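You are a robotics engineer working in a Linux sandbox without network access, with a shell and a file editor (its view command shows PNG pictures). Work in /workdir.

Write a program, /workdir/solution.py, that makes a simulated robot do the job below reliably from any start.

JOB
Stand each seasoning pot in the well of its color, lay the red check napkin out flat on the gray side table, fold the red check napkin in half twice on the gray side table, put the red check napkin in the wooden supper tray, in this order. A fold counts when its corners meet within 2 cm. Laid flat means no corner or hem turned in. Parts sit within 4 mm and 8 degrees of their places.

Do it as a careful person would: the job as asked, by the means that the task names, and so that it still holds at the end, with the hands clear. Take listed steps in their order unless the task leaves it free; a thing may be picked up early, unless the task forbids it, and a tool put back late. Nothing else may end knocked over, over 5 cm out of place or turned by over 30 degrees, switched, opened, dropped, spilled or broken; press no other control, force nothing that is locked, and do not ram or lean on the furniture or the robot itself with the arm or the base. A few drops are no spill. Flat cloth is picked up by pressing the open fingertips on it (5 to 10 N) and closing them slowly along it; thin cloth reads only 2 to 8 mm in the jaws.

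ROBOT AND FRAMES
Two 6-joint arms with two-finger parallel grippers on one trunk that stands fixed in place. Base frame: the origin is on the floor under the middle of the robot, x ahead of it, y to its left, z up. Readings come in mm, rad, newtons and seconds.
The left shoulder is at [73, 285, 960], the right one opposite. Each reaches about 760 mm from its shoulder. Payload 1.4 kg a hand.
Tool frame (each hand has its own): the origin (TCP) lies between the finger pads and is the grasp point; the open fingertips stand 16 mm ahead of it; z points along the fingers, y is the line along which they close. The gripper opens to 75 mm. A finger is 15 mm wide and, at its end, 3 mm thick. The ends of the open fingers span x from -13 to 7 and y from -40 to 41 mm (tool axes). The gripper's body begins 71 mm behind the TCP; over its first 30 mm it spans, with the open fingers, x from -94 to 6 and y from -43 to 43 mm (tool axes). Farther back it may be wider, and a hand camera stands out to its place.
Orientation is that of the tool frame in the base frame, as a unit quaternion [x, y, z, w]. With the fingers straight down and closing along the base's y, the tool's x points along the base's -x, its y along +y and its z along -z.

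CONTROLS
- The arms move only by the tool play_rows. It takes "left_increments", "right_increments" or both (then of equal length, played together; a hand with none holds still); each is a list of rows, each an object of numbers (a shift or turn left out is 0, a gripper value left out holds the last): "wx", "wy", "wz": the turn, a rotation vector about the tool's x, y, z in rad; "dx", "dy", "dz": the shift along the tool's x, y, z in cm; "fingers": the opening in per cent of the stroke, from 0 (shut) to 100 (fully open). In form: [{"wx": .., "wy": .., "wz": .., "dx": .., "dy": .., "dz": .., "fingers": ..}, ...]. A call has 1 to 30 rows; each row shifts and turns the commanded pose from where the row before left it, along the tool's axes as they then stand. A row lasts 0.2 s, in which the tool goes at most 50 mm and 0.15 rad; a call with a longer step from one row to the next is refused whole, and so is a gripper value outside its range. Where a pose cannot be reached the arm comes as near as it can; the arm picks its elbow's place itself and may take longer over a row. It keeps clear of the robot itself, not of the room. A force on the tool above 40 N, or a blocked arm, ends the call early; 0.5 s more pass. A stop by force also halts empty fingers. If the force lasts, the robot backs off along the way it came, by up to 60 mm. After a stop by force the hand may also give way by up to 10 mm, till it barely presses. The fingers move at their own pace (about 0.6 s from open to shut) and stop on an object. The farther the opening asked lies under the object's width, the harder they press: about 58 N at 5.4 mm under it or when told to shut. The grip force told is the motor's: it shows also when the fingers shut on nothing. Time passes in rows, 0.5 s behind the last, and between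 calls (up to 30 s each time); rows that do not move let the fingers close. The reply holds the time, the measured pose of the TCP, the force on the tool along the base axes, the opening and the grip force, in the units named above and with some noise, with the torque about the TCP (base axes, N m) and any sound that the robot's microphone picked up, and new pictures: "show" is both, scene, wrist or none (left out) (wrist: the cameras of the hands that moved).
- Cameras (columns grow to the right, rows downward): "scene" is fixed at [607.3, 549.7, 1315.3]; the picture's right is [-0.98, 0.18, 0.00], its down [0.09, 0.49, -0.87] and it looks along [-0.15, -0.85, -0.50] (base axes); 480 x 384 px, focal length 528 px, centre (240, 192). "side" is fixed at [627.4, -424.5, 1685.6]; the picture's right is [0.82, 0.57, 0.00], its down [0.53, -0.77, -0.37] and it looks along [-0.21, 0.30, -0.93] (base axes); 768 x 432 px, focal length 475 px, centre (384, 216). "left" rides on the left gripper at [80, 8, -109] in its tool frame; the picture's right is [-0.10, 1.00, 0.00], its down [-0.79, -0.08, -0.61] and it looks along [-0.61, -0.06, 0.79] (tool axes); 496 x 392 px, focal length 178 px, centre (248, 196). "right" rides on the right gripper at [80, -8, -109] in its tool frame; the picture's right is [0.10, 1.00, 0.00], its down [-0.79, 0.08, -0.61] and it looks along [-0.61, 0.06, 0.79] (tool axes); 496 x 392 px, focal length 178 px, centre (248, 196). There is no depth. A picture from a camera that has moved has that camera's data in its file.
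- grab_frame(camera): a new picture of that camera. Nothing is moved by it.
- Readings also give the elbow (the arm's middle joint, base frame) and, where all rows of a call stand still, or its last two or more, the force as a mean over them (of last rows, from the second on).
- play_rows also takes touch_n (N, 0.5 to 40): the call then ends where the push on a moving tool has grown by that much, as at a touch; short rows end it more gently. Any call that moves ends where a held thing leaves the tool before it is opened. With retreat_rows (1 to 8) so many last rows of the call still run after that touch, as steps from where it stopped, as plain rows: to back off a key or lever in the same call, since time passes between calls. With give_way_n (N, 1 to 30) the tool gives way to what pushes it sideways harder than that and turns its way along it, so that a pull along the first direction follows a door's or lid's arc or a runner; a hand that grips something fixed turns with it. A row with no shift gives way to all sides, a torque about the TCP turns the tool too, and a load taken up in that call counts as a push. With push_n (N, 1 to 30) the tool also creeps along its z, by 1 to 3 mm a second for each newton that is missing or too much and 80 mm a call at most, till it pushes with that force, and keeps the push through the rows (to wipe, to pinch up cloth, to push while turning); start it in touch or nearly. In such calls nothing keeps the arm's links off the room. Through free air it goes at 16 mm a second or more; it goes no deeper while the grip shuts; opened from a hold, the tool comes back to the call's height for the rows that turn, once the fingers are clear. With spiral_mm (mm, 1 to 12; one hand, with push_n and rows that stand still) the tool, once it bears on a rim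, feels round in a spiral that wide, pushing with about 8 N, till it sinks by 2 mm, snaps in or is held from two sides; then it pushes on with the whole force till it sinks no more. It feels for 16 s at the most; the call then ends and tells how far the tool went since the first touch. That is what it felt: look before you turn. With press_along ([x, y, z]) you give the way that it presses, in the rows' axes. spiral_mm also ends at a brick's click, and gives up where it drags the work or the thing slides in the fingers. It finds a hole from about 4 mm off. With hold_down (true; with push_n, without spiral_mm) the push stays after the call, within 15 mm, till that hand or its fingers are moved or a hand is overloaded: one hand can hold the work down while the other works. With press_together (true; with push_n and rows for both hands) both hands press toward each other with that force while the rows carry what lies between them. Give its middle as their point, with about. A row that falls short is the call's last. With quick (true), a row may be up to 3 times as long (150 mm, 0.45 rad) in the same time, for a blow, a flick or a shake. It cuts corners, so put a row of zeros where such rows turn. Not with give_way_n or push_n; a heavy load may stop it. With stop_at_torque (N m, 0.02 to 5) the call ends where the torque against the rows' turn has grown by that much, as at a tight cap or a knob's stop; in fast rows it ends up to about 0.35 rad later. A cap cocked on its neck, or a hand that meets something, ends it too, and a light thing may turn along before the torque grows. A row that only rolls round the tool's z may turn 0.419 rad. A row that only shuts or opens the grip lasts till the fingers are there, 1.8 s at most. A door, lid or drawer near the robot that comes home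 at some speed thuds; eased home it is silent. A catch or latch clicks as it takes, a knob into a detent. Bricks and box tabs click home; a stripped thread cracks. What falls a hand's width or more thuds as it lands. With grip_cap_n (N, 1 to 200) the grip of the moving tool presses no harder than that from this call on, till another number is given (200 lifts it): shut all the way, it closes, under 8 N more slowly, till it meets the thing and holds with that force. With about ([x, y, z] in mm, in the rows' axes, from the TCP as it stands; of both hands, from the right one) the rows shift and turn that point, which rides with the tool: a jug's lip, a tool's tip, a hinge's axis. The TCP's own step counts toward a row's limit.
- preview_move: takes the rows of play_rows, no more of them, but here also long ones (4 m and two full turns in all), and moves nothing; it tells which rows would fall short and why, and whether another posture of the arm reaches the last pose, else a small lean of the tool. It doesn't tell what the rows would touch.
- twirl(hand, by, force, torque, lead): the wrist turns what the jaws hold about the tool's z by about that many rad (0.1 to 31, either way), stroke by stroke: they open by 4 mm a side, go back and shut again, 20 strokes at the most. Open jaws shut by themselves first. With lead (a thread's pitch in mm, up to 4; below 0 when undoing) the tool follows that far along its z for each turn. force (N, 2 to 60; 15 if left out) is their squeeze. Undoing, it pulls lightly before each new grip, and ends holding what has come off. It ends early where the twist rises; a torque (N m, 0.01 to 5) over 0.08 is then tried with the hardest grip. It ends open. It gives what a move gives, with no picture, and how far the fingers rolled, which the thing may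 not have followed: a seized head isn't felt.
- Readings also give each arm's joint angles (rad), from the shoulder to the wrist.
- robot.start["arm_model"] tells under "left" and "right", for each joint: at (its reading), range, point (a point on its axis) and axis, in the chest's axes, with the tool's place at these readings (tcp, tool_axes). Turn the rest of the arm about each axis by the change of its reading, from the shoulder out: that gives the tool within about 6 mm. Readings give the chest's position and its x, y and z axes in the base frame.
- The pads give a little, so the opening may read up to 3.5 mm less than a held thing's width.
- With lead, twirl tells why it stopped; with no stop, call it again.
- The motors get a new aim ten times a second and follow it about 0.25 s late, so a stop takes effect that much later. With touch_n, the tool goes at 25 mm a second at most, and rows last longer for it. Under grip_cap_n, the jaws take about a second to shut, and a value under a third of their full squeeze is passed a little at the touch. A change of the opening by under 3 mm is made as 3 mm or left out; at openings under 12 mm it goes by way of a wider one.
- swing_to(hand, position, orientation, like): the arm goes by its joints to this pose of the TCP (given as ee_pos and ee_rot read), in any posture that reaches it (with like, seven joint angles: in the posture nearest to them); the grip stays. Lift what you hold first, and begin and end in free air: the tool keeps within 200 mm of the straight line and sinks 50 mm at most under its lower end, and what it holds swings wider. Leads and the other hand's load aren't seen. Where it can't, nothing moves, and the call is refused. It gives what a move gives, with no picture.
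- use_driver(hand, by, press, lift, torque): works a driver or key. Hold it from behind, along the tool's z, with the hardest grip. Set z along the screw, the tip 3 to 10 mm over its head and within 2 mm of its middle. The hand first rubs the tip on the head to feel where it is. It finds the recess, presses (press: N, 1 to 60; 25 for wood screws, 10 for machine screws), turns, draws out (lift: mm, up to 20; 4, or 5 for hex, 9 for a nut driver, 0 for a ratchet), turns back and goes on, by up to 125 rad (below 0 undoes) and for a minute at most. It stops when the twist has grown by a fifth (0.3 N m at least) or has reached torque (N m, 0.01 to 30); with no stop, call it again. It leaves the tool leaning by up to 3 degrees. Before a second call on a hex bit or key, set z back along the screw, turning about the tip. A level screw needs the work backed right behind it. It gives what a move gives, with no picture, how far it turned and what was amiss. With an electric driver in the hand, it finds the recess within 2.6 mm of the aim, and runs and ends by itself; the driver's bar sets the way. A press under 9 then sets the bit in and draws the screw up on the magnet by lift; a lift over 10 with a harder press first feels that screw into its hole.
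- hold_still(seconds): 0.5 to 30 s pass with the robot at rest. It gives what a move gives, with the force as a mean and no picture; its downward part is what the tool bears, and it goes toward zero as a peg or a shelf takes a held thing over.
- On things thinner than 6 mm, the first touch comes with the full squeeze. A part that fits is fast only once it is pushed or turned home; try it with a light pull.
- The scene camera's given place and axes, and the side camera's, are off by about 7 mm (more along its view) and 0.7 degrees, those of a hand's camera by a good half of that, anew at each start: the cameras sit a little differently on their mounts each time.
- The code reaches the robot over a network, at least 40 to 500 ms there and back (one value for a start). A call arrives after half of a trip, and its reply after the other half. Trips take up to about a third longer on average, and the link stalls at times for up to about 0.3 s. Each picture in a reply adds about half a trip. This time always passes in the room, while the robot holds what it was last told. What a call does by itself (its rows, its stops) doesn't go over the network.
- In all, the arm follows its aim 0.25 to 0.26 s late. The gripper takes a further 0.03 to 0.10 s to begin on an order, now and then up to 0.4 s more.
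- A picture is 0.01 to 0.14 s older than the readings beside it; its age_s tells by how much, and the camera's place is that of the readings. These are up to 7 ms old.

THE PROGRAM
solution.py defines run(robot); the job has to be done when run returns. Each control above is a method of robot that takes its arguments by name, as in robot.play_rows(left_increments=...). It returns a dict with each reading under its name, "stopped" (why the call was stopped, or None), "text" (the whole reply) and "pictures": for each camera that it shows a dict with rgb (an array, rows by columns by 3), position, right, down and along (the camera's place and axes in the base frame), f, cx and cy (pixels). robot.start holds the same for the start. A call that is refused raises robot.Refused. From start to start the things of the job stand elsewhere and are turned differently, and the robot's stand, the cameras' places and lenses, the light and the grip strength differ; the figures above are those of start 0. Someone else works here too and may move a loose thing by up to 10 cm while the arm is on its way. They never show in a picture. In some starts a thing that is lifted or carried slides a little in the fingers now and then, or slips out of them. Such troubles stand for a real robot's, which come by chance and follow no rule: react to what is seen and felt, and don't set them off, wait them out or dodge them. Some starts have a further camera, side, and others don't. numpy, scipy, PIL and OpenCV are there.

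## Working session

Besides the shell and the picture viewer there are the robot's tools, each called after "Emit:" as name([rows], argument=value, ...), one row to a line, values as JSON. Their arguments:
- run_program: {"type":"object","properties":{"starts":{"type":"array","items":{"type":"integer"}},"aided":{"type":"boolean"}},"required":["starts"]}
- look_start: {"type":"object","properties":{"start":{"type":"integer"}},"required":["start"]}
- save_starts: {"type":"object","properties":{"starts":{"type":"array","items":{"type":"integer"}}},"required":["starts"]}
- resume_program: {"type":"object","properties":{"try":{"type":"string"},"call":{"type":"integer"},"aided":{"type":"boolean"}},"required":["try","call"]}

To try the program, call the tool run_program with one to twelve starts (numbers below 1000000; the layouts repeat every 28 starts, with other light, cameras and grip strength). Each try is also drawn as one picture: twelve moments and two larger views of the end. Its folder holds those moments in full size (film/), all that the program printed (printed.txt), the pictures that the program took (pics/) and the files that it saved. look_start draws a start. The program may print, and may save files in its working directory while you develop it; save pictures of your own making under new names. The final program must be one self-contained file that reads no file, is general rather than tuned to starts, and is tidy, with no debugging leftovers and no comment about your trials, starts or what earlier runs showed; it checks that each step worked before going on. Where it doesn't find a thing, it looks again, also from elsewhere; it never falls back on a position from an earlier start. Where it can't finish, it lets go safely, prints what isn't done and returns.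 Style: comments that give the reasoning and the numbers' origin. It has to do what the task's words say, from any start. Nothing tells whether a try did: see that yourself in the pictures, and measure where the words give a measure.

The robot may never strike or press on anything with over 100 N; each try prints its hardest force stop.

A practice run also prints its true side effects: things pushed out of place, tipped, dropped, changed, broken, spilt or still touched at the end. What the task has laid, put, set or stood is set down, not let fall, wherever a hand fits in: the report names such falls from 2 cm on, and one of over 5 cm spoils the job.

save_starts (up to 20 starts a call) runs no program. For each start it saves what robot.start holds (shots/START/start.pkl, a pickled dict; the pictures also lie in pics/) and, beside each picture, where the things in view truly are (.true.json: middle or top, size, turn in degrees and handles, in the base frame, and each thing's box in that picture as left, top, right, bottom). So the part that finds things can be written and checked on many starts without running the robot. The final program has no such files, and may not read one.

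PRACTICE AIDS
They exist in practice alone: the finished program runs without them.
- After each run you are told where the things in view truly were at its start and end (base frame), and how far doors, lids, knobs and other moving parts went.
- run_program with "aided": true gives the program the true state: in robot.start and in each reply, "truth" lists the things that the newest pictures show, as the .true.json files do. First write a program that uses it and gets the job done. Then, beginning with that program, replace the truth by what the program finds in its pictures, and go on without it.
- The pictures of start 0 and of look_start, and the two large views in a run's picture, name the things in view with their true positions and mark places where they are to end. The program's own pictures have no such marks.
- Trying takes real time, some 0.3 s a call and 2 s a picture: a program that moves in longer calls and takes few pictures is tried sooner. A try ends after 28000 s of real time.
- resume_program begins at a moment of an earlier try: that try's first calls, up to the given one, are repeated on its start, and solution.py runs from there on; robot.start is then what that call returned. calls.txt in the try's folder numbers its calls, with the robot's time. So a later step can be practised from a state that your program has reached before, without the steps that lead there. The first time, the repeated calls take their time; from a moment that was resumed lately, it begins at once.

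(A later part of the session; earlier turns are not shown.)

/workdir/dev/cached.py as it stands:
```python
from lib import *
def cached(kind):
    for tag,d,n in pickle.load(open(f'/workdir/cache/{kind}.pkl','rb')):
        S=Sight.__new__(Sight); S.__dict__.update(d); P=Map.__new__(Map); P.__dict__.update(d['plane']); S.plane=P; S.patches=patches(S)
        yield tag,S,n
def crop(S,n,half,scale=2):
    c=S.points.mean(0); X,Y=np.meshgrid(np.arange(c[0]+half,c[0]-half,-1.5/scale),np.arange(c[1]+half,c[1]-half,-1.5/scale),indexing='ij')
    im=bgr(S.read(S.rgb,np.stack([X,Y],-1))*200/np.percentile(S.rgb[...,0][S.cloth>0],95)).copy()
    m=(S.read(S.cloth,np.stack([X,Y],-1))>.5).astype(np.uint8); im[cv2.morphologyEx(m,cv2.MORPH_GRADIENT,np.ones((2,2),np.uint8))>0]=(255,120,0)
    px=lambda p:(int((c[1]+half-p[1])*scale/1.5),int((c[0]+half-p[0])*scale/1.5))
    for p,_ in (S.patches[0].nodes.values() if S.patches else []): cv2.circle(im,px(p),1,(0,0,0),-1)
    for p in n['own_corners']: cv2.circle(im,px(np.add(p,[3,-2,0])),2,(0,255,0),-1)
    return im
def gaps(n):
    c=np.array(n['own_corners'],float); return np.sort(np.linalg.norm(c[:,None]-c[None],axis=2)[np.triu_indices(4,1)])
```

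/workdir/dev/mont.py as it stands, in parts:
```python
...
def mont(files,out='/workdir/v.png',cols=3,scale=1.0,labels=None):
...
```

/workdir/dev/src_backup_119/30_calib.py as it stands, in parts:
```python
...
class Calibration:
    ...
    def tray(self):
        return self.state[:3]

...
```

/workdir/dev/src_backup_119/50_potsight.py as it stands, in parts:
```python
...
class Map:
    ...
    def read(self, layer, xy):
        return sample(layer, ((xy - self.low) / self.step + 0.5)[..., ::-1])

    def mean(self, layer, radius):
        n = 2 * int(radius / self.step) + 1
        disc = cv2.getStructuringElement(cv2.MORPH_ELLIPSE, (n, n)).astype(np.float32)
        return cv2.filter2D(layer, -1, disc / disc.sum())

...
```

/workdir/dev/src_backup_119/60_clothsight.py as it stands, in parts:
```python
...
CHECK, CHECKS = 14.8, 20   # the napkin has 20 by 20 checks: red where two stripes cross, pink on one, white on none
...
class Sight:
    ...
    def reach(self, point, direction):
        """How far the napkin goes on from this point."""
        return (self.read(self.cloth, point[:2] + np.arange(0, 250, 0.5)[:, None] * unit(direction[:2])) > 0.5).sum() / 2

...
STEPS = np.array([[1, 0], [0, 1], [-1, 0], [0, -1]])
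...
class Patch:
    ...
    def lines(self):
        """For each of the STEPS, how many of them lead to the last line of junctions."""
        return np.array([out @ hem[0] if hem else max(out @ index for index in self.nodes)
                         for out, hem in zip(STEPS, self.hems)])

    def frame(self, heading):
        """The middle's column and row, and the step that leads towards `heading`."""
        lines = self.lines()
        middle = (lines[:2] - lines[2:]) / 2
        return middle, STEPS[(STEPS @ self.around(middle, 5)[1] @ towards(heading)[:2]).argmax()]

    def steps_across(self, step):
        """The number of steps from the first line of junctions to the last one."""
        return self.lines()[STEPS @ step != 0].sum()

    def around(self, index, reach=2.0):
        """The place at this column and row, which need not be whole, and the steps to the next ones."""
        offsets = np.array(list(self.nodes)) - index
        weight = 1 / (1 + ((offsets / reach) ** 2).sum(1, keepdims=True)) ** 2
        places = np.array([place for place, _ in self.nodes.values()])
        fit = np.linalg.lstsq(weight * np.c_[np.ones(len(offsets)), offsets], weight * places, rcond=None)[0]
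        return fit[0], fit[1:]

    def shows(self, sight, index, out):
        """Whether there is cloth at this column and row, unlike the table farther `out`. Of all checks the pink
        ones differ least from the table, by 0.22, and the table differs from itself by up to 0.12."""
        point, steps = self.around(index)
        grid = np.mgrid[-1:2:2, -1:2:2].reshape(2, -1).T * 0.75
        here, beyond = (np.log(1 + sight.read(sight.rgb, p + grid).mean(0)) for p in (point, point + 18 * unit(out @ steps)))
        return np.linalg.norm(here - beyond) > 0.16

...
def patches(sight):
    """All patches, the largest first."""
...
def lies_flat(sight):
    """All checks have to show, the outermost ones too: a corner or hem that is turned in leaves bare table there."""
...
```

View /workdir/v.png

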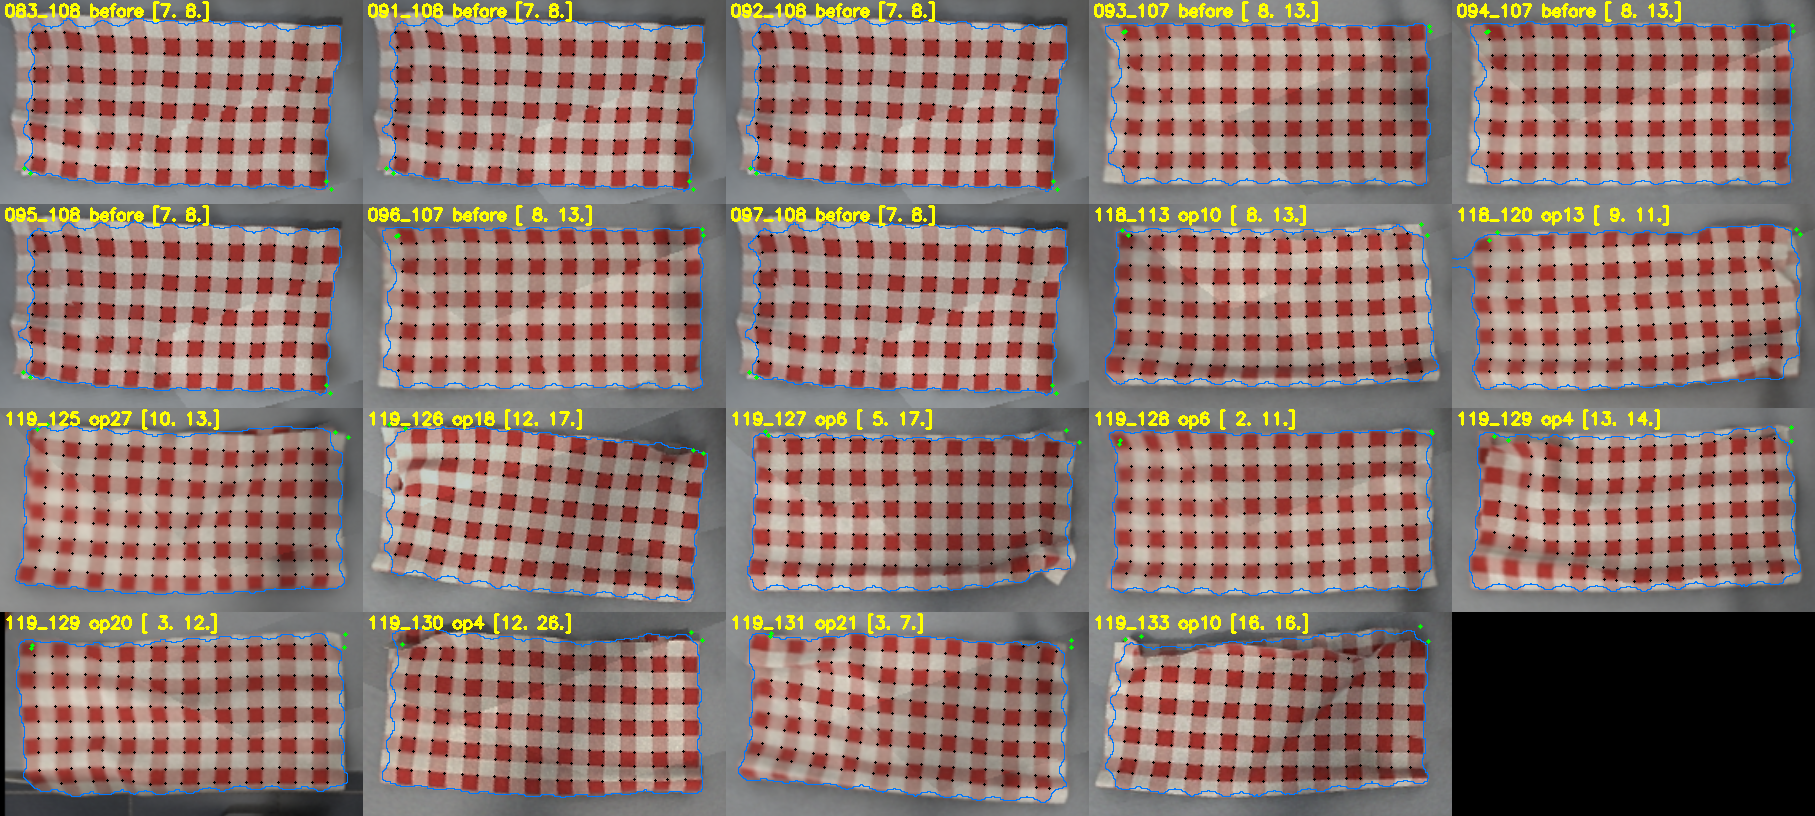

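```bash
cd /workdir/dev; cat > t68.py <<'E'
from cached import *
def border(patch, sight, index, out):
    """The column or row at which the napkin ends, going from index in the direction out."""
    point, steps = patch.around(index)
    s = np.arange(0, 4.5, 0.05)
    band = point + (s[:, None, None] * out + np.linspace(-1, 1, 12, endpoint=False)[:, None] * out[::-1]) @ steps
    log = np.log(1 + sight.read(sight.rgb, band))
    level = (2 * log[..., 0] - log[..., 1]).mean(1)
    drop = level[:-8] - level[8:]
    k = np.flatnonzero((drop > 0.2) & (s[:-8] < sight.reach(point, out @ steps) / CHECK + 1.4))
    if not len(k): return np.nan
    k = max(k[-1] - 7, 0) + drop[max(k[-1] - 7, 0):k[-1] + 1].argmax()
    return index @ out + s[k + 4]
def borders(S):
    p = S.patches[0]; lines = p.lines(); B = np.zeros((4, 2))
    for k in range(4):
        for j, side in enumerate(((k - 1) % 4, (k + 1) % 4)):
            B[k, j] = border(p, S, (lines[k] - 1) * STEPS[k] + (lines[side] - 0.5) * STEPS[side], STEPS[k])
    return lines, B
if __name__ == '__main__':
  for kind in ('square', 'strip'):
    seen = set()
    for tag, S, n in cached(kind):
        c = np.array(n['own_corners'], float)
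        if 'dragged' in tag or not S.patches or c.round(-1).tobytes() in seen or np.ptp(c[:, 0]) > 250 and c[:, 0].min() - S.tray[0] < -268: continue
        seen.add(c.round(-1).tobytes())
        p = S.patches[0]; lines, B = borders(S); m, steps = p.frame(0)[0], p.around(p.frame(0)[0], 5)[1]
        cc = (c[:, :2] + [3, -2] - p.around(m, 5)[0]) @ np.linalg.inv(steps)
        o = np.argsort(-c[:, 2])
        print(tag.ljust(16), len(p.nodes), 'gap', gaps(n)[[0, 1]].round() if kind == 'strip' else gaps(n)[5].round(), 'n', lines[:2] + lines[2:], 'out', ((B - lines[:, None] - 1) * CHECK).round().astype(int).tolist(), 'true', (cc * CHECK).round().astype(int).tolist(), (c[:, 2] - 740).astype(int))
E
python3 t68.py
```

```text
118_113 op13     64 gap 18.0 n [8 7] out [[-1, -2], [7, 5], [1, -1], [16, 16]] true [[66, -73], [62, -62], [52, -77], [55, -77]] [1 7 6 2]
118_120 op16     72 gap 33.0 n [8 7] out [[0, 1], [24, 33], [4, 1], [3, -2]] true [[-60, 97], [-68, 91], [-59, 76], [-63, 64]] [2 9 7 9]
119_125 op30     83 gap 26.0 n [8 8] out [[4, 1], [-2, -1], [-1, -1], [10, 4]] true [[62, -82], [61, -72], [62, -59], [67, -74]] [11 19 23 12]
119_125 op31     85 gap 25.0 n [8 8] out [[-2, 0], [6, 10], [5, 2], [-7, -7]] true [[-71, 79], [-71, 69], [-74, 57], [-76, 72]] [11 18 22 11]
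119_127 op9      77 gap 26.0 n [8 8] out [[13, -1], [-3, -7], [1, 3], [11, 12]] true [[79, -73], [71, -82], [58, -85], [54, -74]] [ 3  3  4 12]
119_127 op10     72 gap 23.0 n [8 8] out [[15, 3], [-6, -12], [-1, 1], [1, 18]] true [[85, -65], [77, -73], [65, -76], [67, -59]] [3 3 4 6]
119_128 op9      81 gap 11.0 n [8 8] out [[-6, -1], [0, 1], [8, 7], [1, 0]] true [[-81, -68], [-80, -67], [-77, -66], [-72, -65]] [1 2 3 7]
119_128 op10     81 gap 10.0 n [8 8] out [[3, 7], [4, 1], [-6, -3], [-4, 1]] true [[78, 71], [78, 72], [76, 72], [70, 71]] [1 2 3 7]
119_131 op24     83 gap 23.0 n [9 8] out [[-4, -2], [0, -10], [8, -7], [16, 2]] true [[-80, -84], [-82, -79], [-77, -75], [-72, -61]] [ 3  2 13  7]
119_131 op25     84 gap 25.0 n [8 9] out [[4, 13], [4, -8], [-5, -4], [-3, -4]] true [[74, 71], [76, 67], [74, 66], [58, 51]] [2 2 9 6]
083_108 before   171 gap [7. 8.] n [18  8] out [[0, 1], [1, 2], [1, -1], [1, 0]] true [[-132, -70], [149, -66], [154, -73], [-138, -66]] [1 1 1 2]
083_108 turned   173 gap [6. 7.] n [ 8 18] out [[2, 1], [0, -1], [-1, 0], [0, 3]] true [[-69, 145], [-70, -134], [-76, -138], [-71, 148]] [1 1 1 5]
093_107 before   171 gap [ 8. 13.] n [ 8 18] out [[0, 1], [-1, 0], [-1, -1], [3, 2]] true [[-65, -135], [-66, -133], [-71, 148], [-66, 149]] [ 1 14  8  2]
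110_108 before   165 gap [3. 4.] n [ 8 18] out [[-1, 1], [-1, 2], [-1, 0], [1, 8]] true [[-72, 158], [-78, -134], [-78, -137], [-72, 156]] [1 1 1 5]
113_108 op1      163 gap [ 6. 13.] n [ 8 18] out [[-1, 1], [0, 8], [-1, 1], [1, 2]] true [[-62, 162], [-75, -134], [-74, -141], [-71, 154]] [1 1 1 5]
118_113 op10     185 gap [ 8. 13.] n [ 9 18] out [[-3, -7], [0, -1], [-6, -7], [1, 28]] true [[-77, 140], [-73, -144], [-68, -139], [-66, 146]] [1 1 4 1]
118_113 op11     187 gap [ 8. 11.] n [18  8] out [[0, 1], [-6, -5], [3, 10], [7, 2]] true [[135, 62], [-149, 60], [-147, 52], [139, 52]] [1 1 3 1]
118_120 op13     171 gap [ 9. 11.] n [18  8] out [[27, 26], [0, 8], [1, 10], [2, 4]] true [[-156, -62], [-152, -67], [133, -71], [125, -78]] [2 9 2 3]
118_120 op14     163 gap [10. 12.] n [ 8 18] out [[-4, 1], [6, 7], [1, 2], [11, 10]] true [[-58, 146], [-64, 140], [-62, -142], [-69, -133]] [4 9 1 3]
119_125 op27     171 gap [10. 13.] n [ 8 18] out [[4, 0], [3, 1], [0, -3], [0, 1]] true [[72, -150], [80, 139], [76, 148], [77, -137]] [13  1  1 14]
119_125 op28     171 gap [ 9. 11.] n [ 8 18] out [[1, -4], [1, 1], [7, 1], [21, 22]] true [[-63, 140], [-73, -144], [-69, -152], [-69, 130]] [11  1  1 12]
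119_126 op18     160 gap [12. 17.] n [18  8] out [[13, 1], [1, 14], [0, 1], [1, -1]] true [[159, -67], [-132, -73], [-142, -71], [143, -65]] [ 6 12 19 12]
119_127 op6      167 gap [ 5. 17.] n [ 8 18] out [[1, -10], [-4, 0], [10, 5], [-1, 0]] true [[-82, 142], [-71, 154], [-75, -136], [-79, -139]] [2 5 3 2]
119_127 op7      158 gap [ 5. 13.] n [18  8] out [[-1, 1], [9, 4], [17, 19], [-3, -24]] true [[138, 68], [147, 60], [-143, 67], [-147, 70]] [2 5 3 3]
119_128 op6      171 gap [ 2. 11.] n [18  8] out [[1, -1], [0, 1], [-2, 0], [1, 3]] true [[-146, -71], [-147, -69], [143, -69], [144, -66]] [ 2  2 12  1]
119_128 op7      171 gap [ 3. 12.] n [ 8 18] out [[0, 0], [2, 1], [2, -1], [14, 12]] true [[-74, 133], [-71, 133], [-68, -145], [-67, -146]] [ 1  2 13  1]
119_129 op4      170 gap [13. 14.] n [18  9] out [[6, 4], [2, -4], [1, -1], [-4, -8]] true [[-144, -78], [-144, -65], [124, -78], [137, -82]] [ 1  3 12 10]
119_129 op5      189 gap [12. 13.] n [ 9 18] out [[1, -12], [2, 0], [-3, -7], [29, 10]] true [[-72, 133], [-59, 133], [-69, -133], [-74, -144]] [ 1  2  7 13]
119_129 op20     182 gap [ 3. 12.] n [ 9 18] out [[-7, 7], [1, -1], [-2, -16], [15, 20]] true [[-79, 150], [-67, 149], [-67, -137], [-64, -138]] [1 2 3 3]
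119_129 op21     183 gap [ 1. 12.] n [18  8] out [[1, 1], [12, -1], [13, 24], [1, -7]] true [[135, 77], [135, 65], [-147, 68], [-146, 67]] [1 2 3 2]
119_130 op4      170 gap [12. 26.] n [ 8 18] out [[5, 2], [6, 1], [1, -4], [-1, -1]] true [[59, 136], [78, -151], [84, -140], [78, 141]] [17  9  8  1]
119_130 op5      170 gap [13. 26.] n [ 8 18] out [[7, 1], [11, 1], [0, -5], [0, 0]] true [[51, 138], [66, -147], [74, -139], [69, 145]] [17 10  4  1]
119_131 op21     165 gap [3. 7.] n [18  8] out [[8, -1], [6, -3], [1, -1], [4, -10]] true [[-146, -85], [-147, -78], [133, -65], [134, -62]] [ 4  3 14 15]
119_131 op22     174 gap [ 7. 14.] n [18  8] out [[1, 1], [6, -1], [15, 21], [2, -3]] true [[142, 69], [143, 63], [-136, 61], [-139, 49]] [ 2  3  5 12]
119_133 op10     161 gap [16. 16.] n [ 8 18] out [[1, -13], [0, 1], [13, -1], [3, 1]] true [[-73, -143], [-93, 134], [-79, 143], [-76, -128]] [ 1  5 10  7]
119_133 op11     163 gap [14. 15.] n [18  8] out [[18, 18], [1, -16], [1, -1], [9, -1]] true [[146, -62], [-130, -80], [-138, -68], [132, -65]] [1 1 1 6]
119_133 op14     160 gap [13. 17.] n [18  8] out [[-12, 11], [-1, -14], [4, -1], [7, -7]] true [[126, -60], [-141, -74], [-147, -62], [128, -59]] [-15   1   2   2]
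119_133 op15     163 gap [13. 16.] n [ 8 18] out [[7, 0], [-9, 17], [1, -15], [5, -1]] true [[62, 129], [73, -140], [61, -145], [60, 130]] [-13   1   1   3]
```

```bash
cd /workdir/dev; cat > t69.py <<'E'
import glob,re,ast,numpy as np
rows=[]
for d in sorted(glob.glob('/workdir/runs/*')):
    try: L=open(d+'/log.txt').read().split('\n')
    except: continue
    if int(d.split('/')[-1][:3])<60 or not any(l.startswith('plan ') for l in L): continue
    dmin=np.full(4,999.); kind=['']*4; y=None; flats=[]; first=None
    for l in L:
        m=re.match(r'OP (wide|hem|heap) -?\d+ -?\d+ (\d+)',l)
        if m: y=int(m.group(2)); op=m.group(1)
        m=re.match(r'   taut (\d+) (\d+)',l)
        if m: w=int(m.group(2))
        m=re.match(r'NAP (\S+) view \d+ (\[\[.*\]\]) (\S+)',l)
        if not m: continue
        c=np.array(ast.literal_eval(m.group(2)),float)
        if first is None: first=c
        if m.group(1)=='taut' and y and c[:,2].max()>900 and not flats and op:
            dd=np.min([np.linalg.norm(c-[-113,y+s*w/2,1040],axis=1) for s in (-1,1)],0)
            for i in range(4):
                if dd[i]<dmin[i]: dmin[i]=dd[i]; kind[i]=op
            op=None
        elif m.group(1).startswith('op') and m.group(3)!='None' and float(m.group(3))>.93 and c[:,2].max()<790:
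            flats.append(np.where(c[:,0]>-258,c[:,2]-741,np.nan))
    if flats:
        f=np.nanmax(np.array(flats[:4]),0)
        for i in range(4): rows.append((dmin[i],f[i],kind[i],d[-12:]))
rows=[r for r in rows if np.isfinite(r[1])]
for lo,hi in ((0,25),(25,35),(35,45),(45,55),(55,70),(70,100),(100,1000)):
    print(lo,hi,sorted(int(r[1]) for r in rows if lo<=r[0]<hi))
E
python3 t69.py 2>/dev/null
```

```text
0 25 [0, 0, 2, 3, 5, 14, 15, 18, 19]
25 35 [0, 0, 0, 0, 0, 0, 0, 0, 0, 2, 2, 5, 13, 15, 19, 19]
35 45 [0, 0, 0, 0, 1, 1, 3, 3, 4, 5, 5, 5]
45 55 [4, 4]
55 70 [0, 0, 0, 4, 15]
70 100 [0, 3, 10, 12]
100 1000 [0, 0, 0, 0, 0, 0, 0, 0, 0, 0, 0, 0, 0, 1, 1, 2, 3, 4, 4, 4, 4, 4, 4, 5, 8, 9, 11, 14]
```

```bash
cd /workdir/dev; cat > t70.py <<'E'
from cached import *
seen=set(); ims=[];lab=[]
for tag,S,n in cached('flat'):
    c=np.array(n['own_corners'],float)
    if not S.patches or c.round(-1).tobytes() in seen: continue
    seen.add(c.round(-1).tobytes())
    p=S.patches[0]; sides=np.linalg.norm(c-np.roll(c,1,0),axis=1)
    if (c[:,0]-S.tray[0]).min()<-266: continue
    middle,half=p.frame(0)[0],9.5
    bad=[[round(s+9.5) for s in np.linspace(-half,half,CHECKS) if not p.shows(S,middle+half*out+s*along,out)] for out,along in zip(STEPS,np.roll(STEPS,1,0))]
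    ideal=np.array([p.around(middle+10*np.array(s))[0] for s in ((1,1),(1,-1),(-1,1),(-1,-1))])
    r=np.linalg.norm(c[:,None,:2]+[3,-2]-ideal[None],axis=2).min(1)
    f=lies_flat(S)
    print(tag.ljust(15),n['lies_open'],int(n['top_z']-740),int(sides.min()),'FLAT' if f else '    ',len(p.nodes),[int(p.steps_across(s)) for s in STEPS[:2]],round(S.area/296**2,2),'r',r.astype(int),'z',(c[:,2]-740).astype(int),[b if len(b)<7 else len(b) for b in bad])
    if not f and n['lies_open']>.92: ims.append(crop(S,n,190,1.25));lab.append(tag)
mont(ims[:24],cols=6,labels=lab[:24])
E
python3 t70.py
```

```text
118_113 op4     0.93 24 225      349 [18, 18] 0.94 r [ 8  1 97  8] z [1 1 1 1] [[], [], [0, 1, 2, 3, 4, 5], [17, 18, 19]]
118_113 op5     0.91 24 228      344 [18, 18] 0.92 r [ 8  2 97  7] z [1 1 1 1] [[], [], [0, 1, 2, 3, 4], [15, 16, 17, 18, 19]]
118_113 op6     0.94 19 231      351 [18, 18] 0.94 r [ 4 11 56  6] z [1 1 1 1] [[], [0, 1], [16, 17, 18, 19], []]
118_113 op7     0.94 19 231      351 [18, 18] 0.95 r [ 4 11 59  6] z [1 1 1 1] [[], [0], [17, 18, 19], []]
118_113 op8     0.97 8 286 FLAT 357 [18, 18] 0.97 r [ 3 15  6  6] z [1 1 1 1] [[], [], [], []]
118_115 op2     0.95 17 228      351 [18, 18] 0.95 r [  0  11   8 100] z [ 1 17  1  1] [[], [0, 1, 2, 3], [15, 16, 17, 18, 19], [0]]
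118_115 op3     0.95 17 229      351 [18, 18] 0.97 r [  2  10   7 113] z [ 2 17  1  1] [[0, 1, 2, 3], [15, 16, 17, 18, 19], [0], []]
118_115 op4     0.94 20 221      350 [18, 18] 0.95 r [ 7 14  4 98] z [ 2 20  1  2] [[], [], [0, 1, 2, 3], [15, 17, 18, 19]]
118_115 op5     0.96 16 266      354 [18, 18] 0.98 r [ 3 19  6  7] z [ 3 16  1  1] [[19], [], [], []]
118_115 op6     0.87 17 230      284 [18, 15] 0.85 r [19 16 43 66] z [ 2 14  5  1] [[0, 19], 16, [0, 1, 2, 19], 9]
118_115 op7     0.87 15 230      281 [14, 18] 0.85 r [36 34 32 57] z [ 1 14  5  1] [20, [0, 1, 18, 19], [18, 19], [0, 1]]
118_115 op8     0.95 22 235      346 [18, 18] 0.95 r [70  5  6  7] z [ 1 14  1  1] [[], [], [0, 1, 2], [14, 15, 16, 17, 18, 19]]
118_115 op9     0.98 11 279 FLAT 361 [18, 18] 0.98 r [4 9 8 9] z [ 1 11  1  1] [[], [], [], []]
118_117 op9     0.94 20 275      208 [14, 17] 1.06 r [45 49 69 53] z [ 1 11  5  3] [20, 19, [7, 19], [6, 7]]
118_119 op2     0.87 22 167      311 [18, 18] 0.86 r [  7 122  35  16] z [ 1  9 15  1] [8, [16, 17, 18, 19], [], 7]
118_120 op2     0.94 16 228      344 [18, 18] 0.93 r [21 69 10 14] z [ 6 16  1  1] [[17, 18, 19], [], [], [0, 1, 2]]
118_120 op7     0.94 21 263      341 [18, 18] 0.95 r [ 7 17 37  3] z [1 5 1 5] [[], [0, 1, 2], [], []]
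118_120 op8     0.97 11 278 FLAT 355 [18, 18] 0.96 r [ 6  9 13 15] z [1 4 5 5] [[], [], [], []]
118_120 op10    0.95 10 278 FLAT 361 [18, 18] 0.94 r [ 3 11 14 14] z [4 1 6 5] [[], [], [], []]
118_121 op6     0.88 24 196      320 [18, 18] 0.87 r [104   8   7   8] z [2 4 1 1] [[9, 10, 11, 12, 13, 14], [], [], [1, 2, 3, 4, 19]]
118_121 op8     0.9 23 160      320 [18, 18] 0.89 r [133  21   8   9] z [4 1 1 2] [8, [], [0], [0, 1, 2, 3, 4, 19]]
118_121 op9     0.91 26 182      336 [18, 18] 0.88 r [110  34   7  10] z [3 1 1 3] [[14, 15, 17, 18, 19], [], [0], [0, 1, 2, 3, 6]]
118_122 op9     0.94 11 247      352 [18, 18] 0.92 r [ 5 67  8 10] z [1 4 1 1] [[], [0, 1], [17, 18, 19], []]
119_124 op17    0.89 16 231      172 [18, 9] 1.0 r [108  27  15  91] z [16  1  1  9] [[0, 1], 20, 7, [19]]
119_125 op7     0.98 8 286      361 [18, 18] 1.0 r [12  7  5  3] z [1 1 4 1] [[], [], [10], []]
119_125 op10    0.97 8 261      359 [18, 18] 0.98 r [ 5 51  6  6] z [1 1 1 1] [[], [0], [19], []]
119_125 op12    0.98 16 265      366 [18, 18] 0.99 r [ 4 42 12  4] z [ 1 16  1  4] [[], [0, 1], [19], []]
119_125 op21    0.93 19 260      360 [18, 18] 1.0 r [ 4 35 11 29] z [ 1 19  1  1] [[17, 18], [1], [18], []]
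119_125 op23    0.97 15 281 FLAT 363 [18, 18] 0.99 r [ 6 15  7  9] z [6 1 1 1] [[], [], [], []]
119_125 op25    0.97 19 277 FLAT 363 [18, 18] 0.99 r [ 5 12 10 12] z [ 1 15  1 19] [[], [], [], []]
119_126 op10    0.87 23 131      327 [18, 18] 0.87 r [  9   8  78 102] z [3 1 4 1] [[], 9, [0, 1, 2, 3, 18, 19], [14, 15, 16, 17, 18, 19]]
119_126 op12    0.89 15 179      335 [18, 18] 0.87 r [  5  14   9 112] z [ -4 -13   1   1] [[13, 14, 18, 19], [], [0], [0, 1, 2, 3]]
119_126 op14    0.88 26 171      310 [18, 18] 0.86 r [  3   6   3 117] z [2 1 1 1] [[0, 1, 2, 3, 4, 5], 9, [], [1]]
119_126 op15    0.91 16 196      334 [18, 18] 0.88 r [ 17  13   4 120] z [-13 -13   1   1] [[17, 18, 19], [], [0, 1, 2, 3, 4], 10]
119_126 op16    0.96 15 278 FLAT 361 [18, 18] 0.94 r [7 5 7 8] z [13 12  1  1] [[], [], [], []]
119_127 op4     0.97 10 280 FLAT 355 [18, 18] 0.96 r [ 5  8  9 16] z [2 1 1 3] [[], [], [], []]
119_128 op4     0.97 20 274 FLAT 364 [18, 18] 1.0 r [ 5 12  5 20] z [ 8 20  1 16] [[], [], [], []]
119_129 op2     0.95 12 279 FLAT 353 [18, 18] 0.96 r [ 4  3  8 21] z [1 4 1 4] [[], [], [], []]
119_130 op2     0.93 17 263      345 [18, 18] 0.92 r [4 5 5 6] z [1 1 5 1] [[], [0, 1], [19], []]
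119_131 op5     0.97 13 274      360 [18, 18] 0.96 r [12  5  8 34] z [ 5 10  5 13] [[], [0], [], []]
119_131 op12    0.97 19 271      360 [18, 18] 0.97 r [ 9 29 15 10] z [ 1 14  5 19] [[], [], [], [18]]
119_131 op17    0.98 14 281 FLAT 361 [18, 18] 0.98 r [ 9  3 16 15] z [1 2 6 1] [[], [], [], []]
119_131 op19    0.97 13 277 FLAT 360 [18, 18] 0.97 r [ 6  9 11 21] z [ 5 13  1 13] [[], [], [], []]
119_133 op2     0.87 24 185      299 [16, 18] 0.86 r [16 18 76 41] z [1 1 1 3] [[0, 17, 18, 19], [18, 19], 7, [0, 1, 2, 19]]
119_133 op4     0.97 15 281 FLAT 361 [18, 18] 0.96 r [16  7  7 14] z [15  3  1  9] [[], [], [], []]
119_133 op6     0.95 15 264      336 [18, 18] 0.95 r [39  6  8 12] z [ 1  5  1 15] [[], [0], [15, 18, 19], []]
119_133 op8     0.95 20 267 FLAT 350 [18, 18] 0.97 r [10 21  8 12] z [ 1 20  1 13] [[], [], [], []]
119_134 op3     0.88 26 208      323 [18, 18] 0.89 r [ 1  4  3 90] z [1 1 1 6] [[], [0, 1, 2, 3, 4, 7], [17, 18, 19], []]
119_134 op5     0.87 15 234      292 [18, 16] 0.88 r [41 34 19 33] z [ 6 15  1 11] [[19], 15, [0, 1, 18, 19], []]
119_134 op7     0.96 20 265      319 [18, 18] 0.95 r [ 4  2  5 46] z [ 1  6  5 20] [[19], [], [], [0, 1, 2, 5]]
119_134 op10    0.96 17 283 FLAT 361 [18, 18] 0.95 r [ 3  0  2 20] z [ 1  1  5 10] [[], [], [], []]
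119_134 op12    0.94 15 251      339 [18, 18] 0.91 r [ 3  1 40 15] z [1 2 1 1] [[14, 15, 16, 17, 18, 19], [], [], [0, 1]]
119_134 op15    0.96 14 280 FLAT 360 [18, 18] 0.96 r [ 2  3  2 14] z [1 4 1 1] [[], [], [], []]
119_134 op17    0.88 17 241      294 [16, 18] 0.88 r [34 36 21 22] z [ 7 17  1  9] [11, [0], 10, [0, 19]]
119_134 op19    0.97 16 279      358 [18, 18] 0.95 r [ 2  7  6 11] z [ 1 16  4  1] [[], [], [], [1]]
119_134 op20    0.96 16 272      350 [18, 18] 0.95 r [15 19  6 11] z [-14   1   4   1] [[], [], [], 8]
119_134 op21    0.96 16 271 FLAT 357 [18, 18] 0.98 r [ 2 13  4 20] z [1 1 7 1] [[], [], [], []]
119_137 op10    0.91 18 198      328 [18, 18] 0.9 r [ 7 18 56 72] z [ 2 11  1  1] [[16, 17], [], [0, 1, 2, 3], [1, 17, 18, 19]]
```

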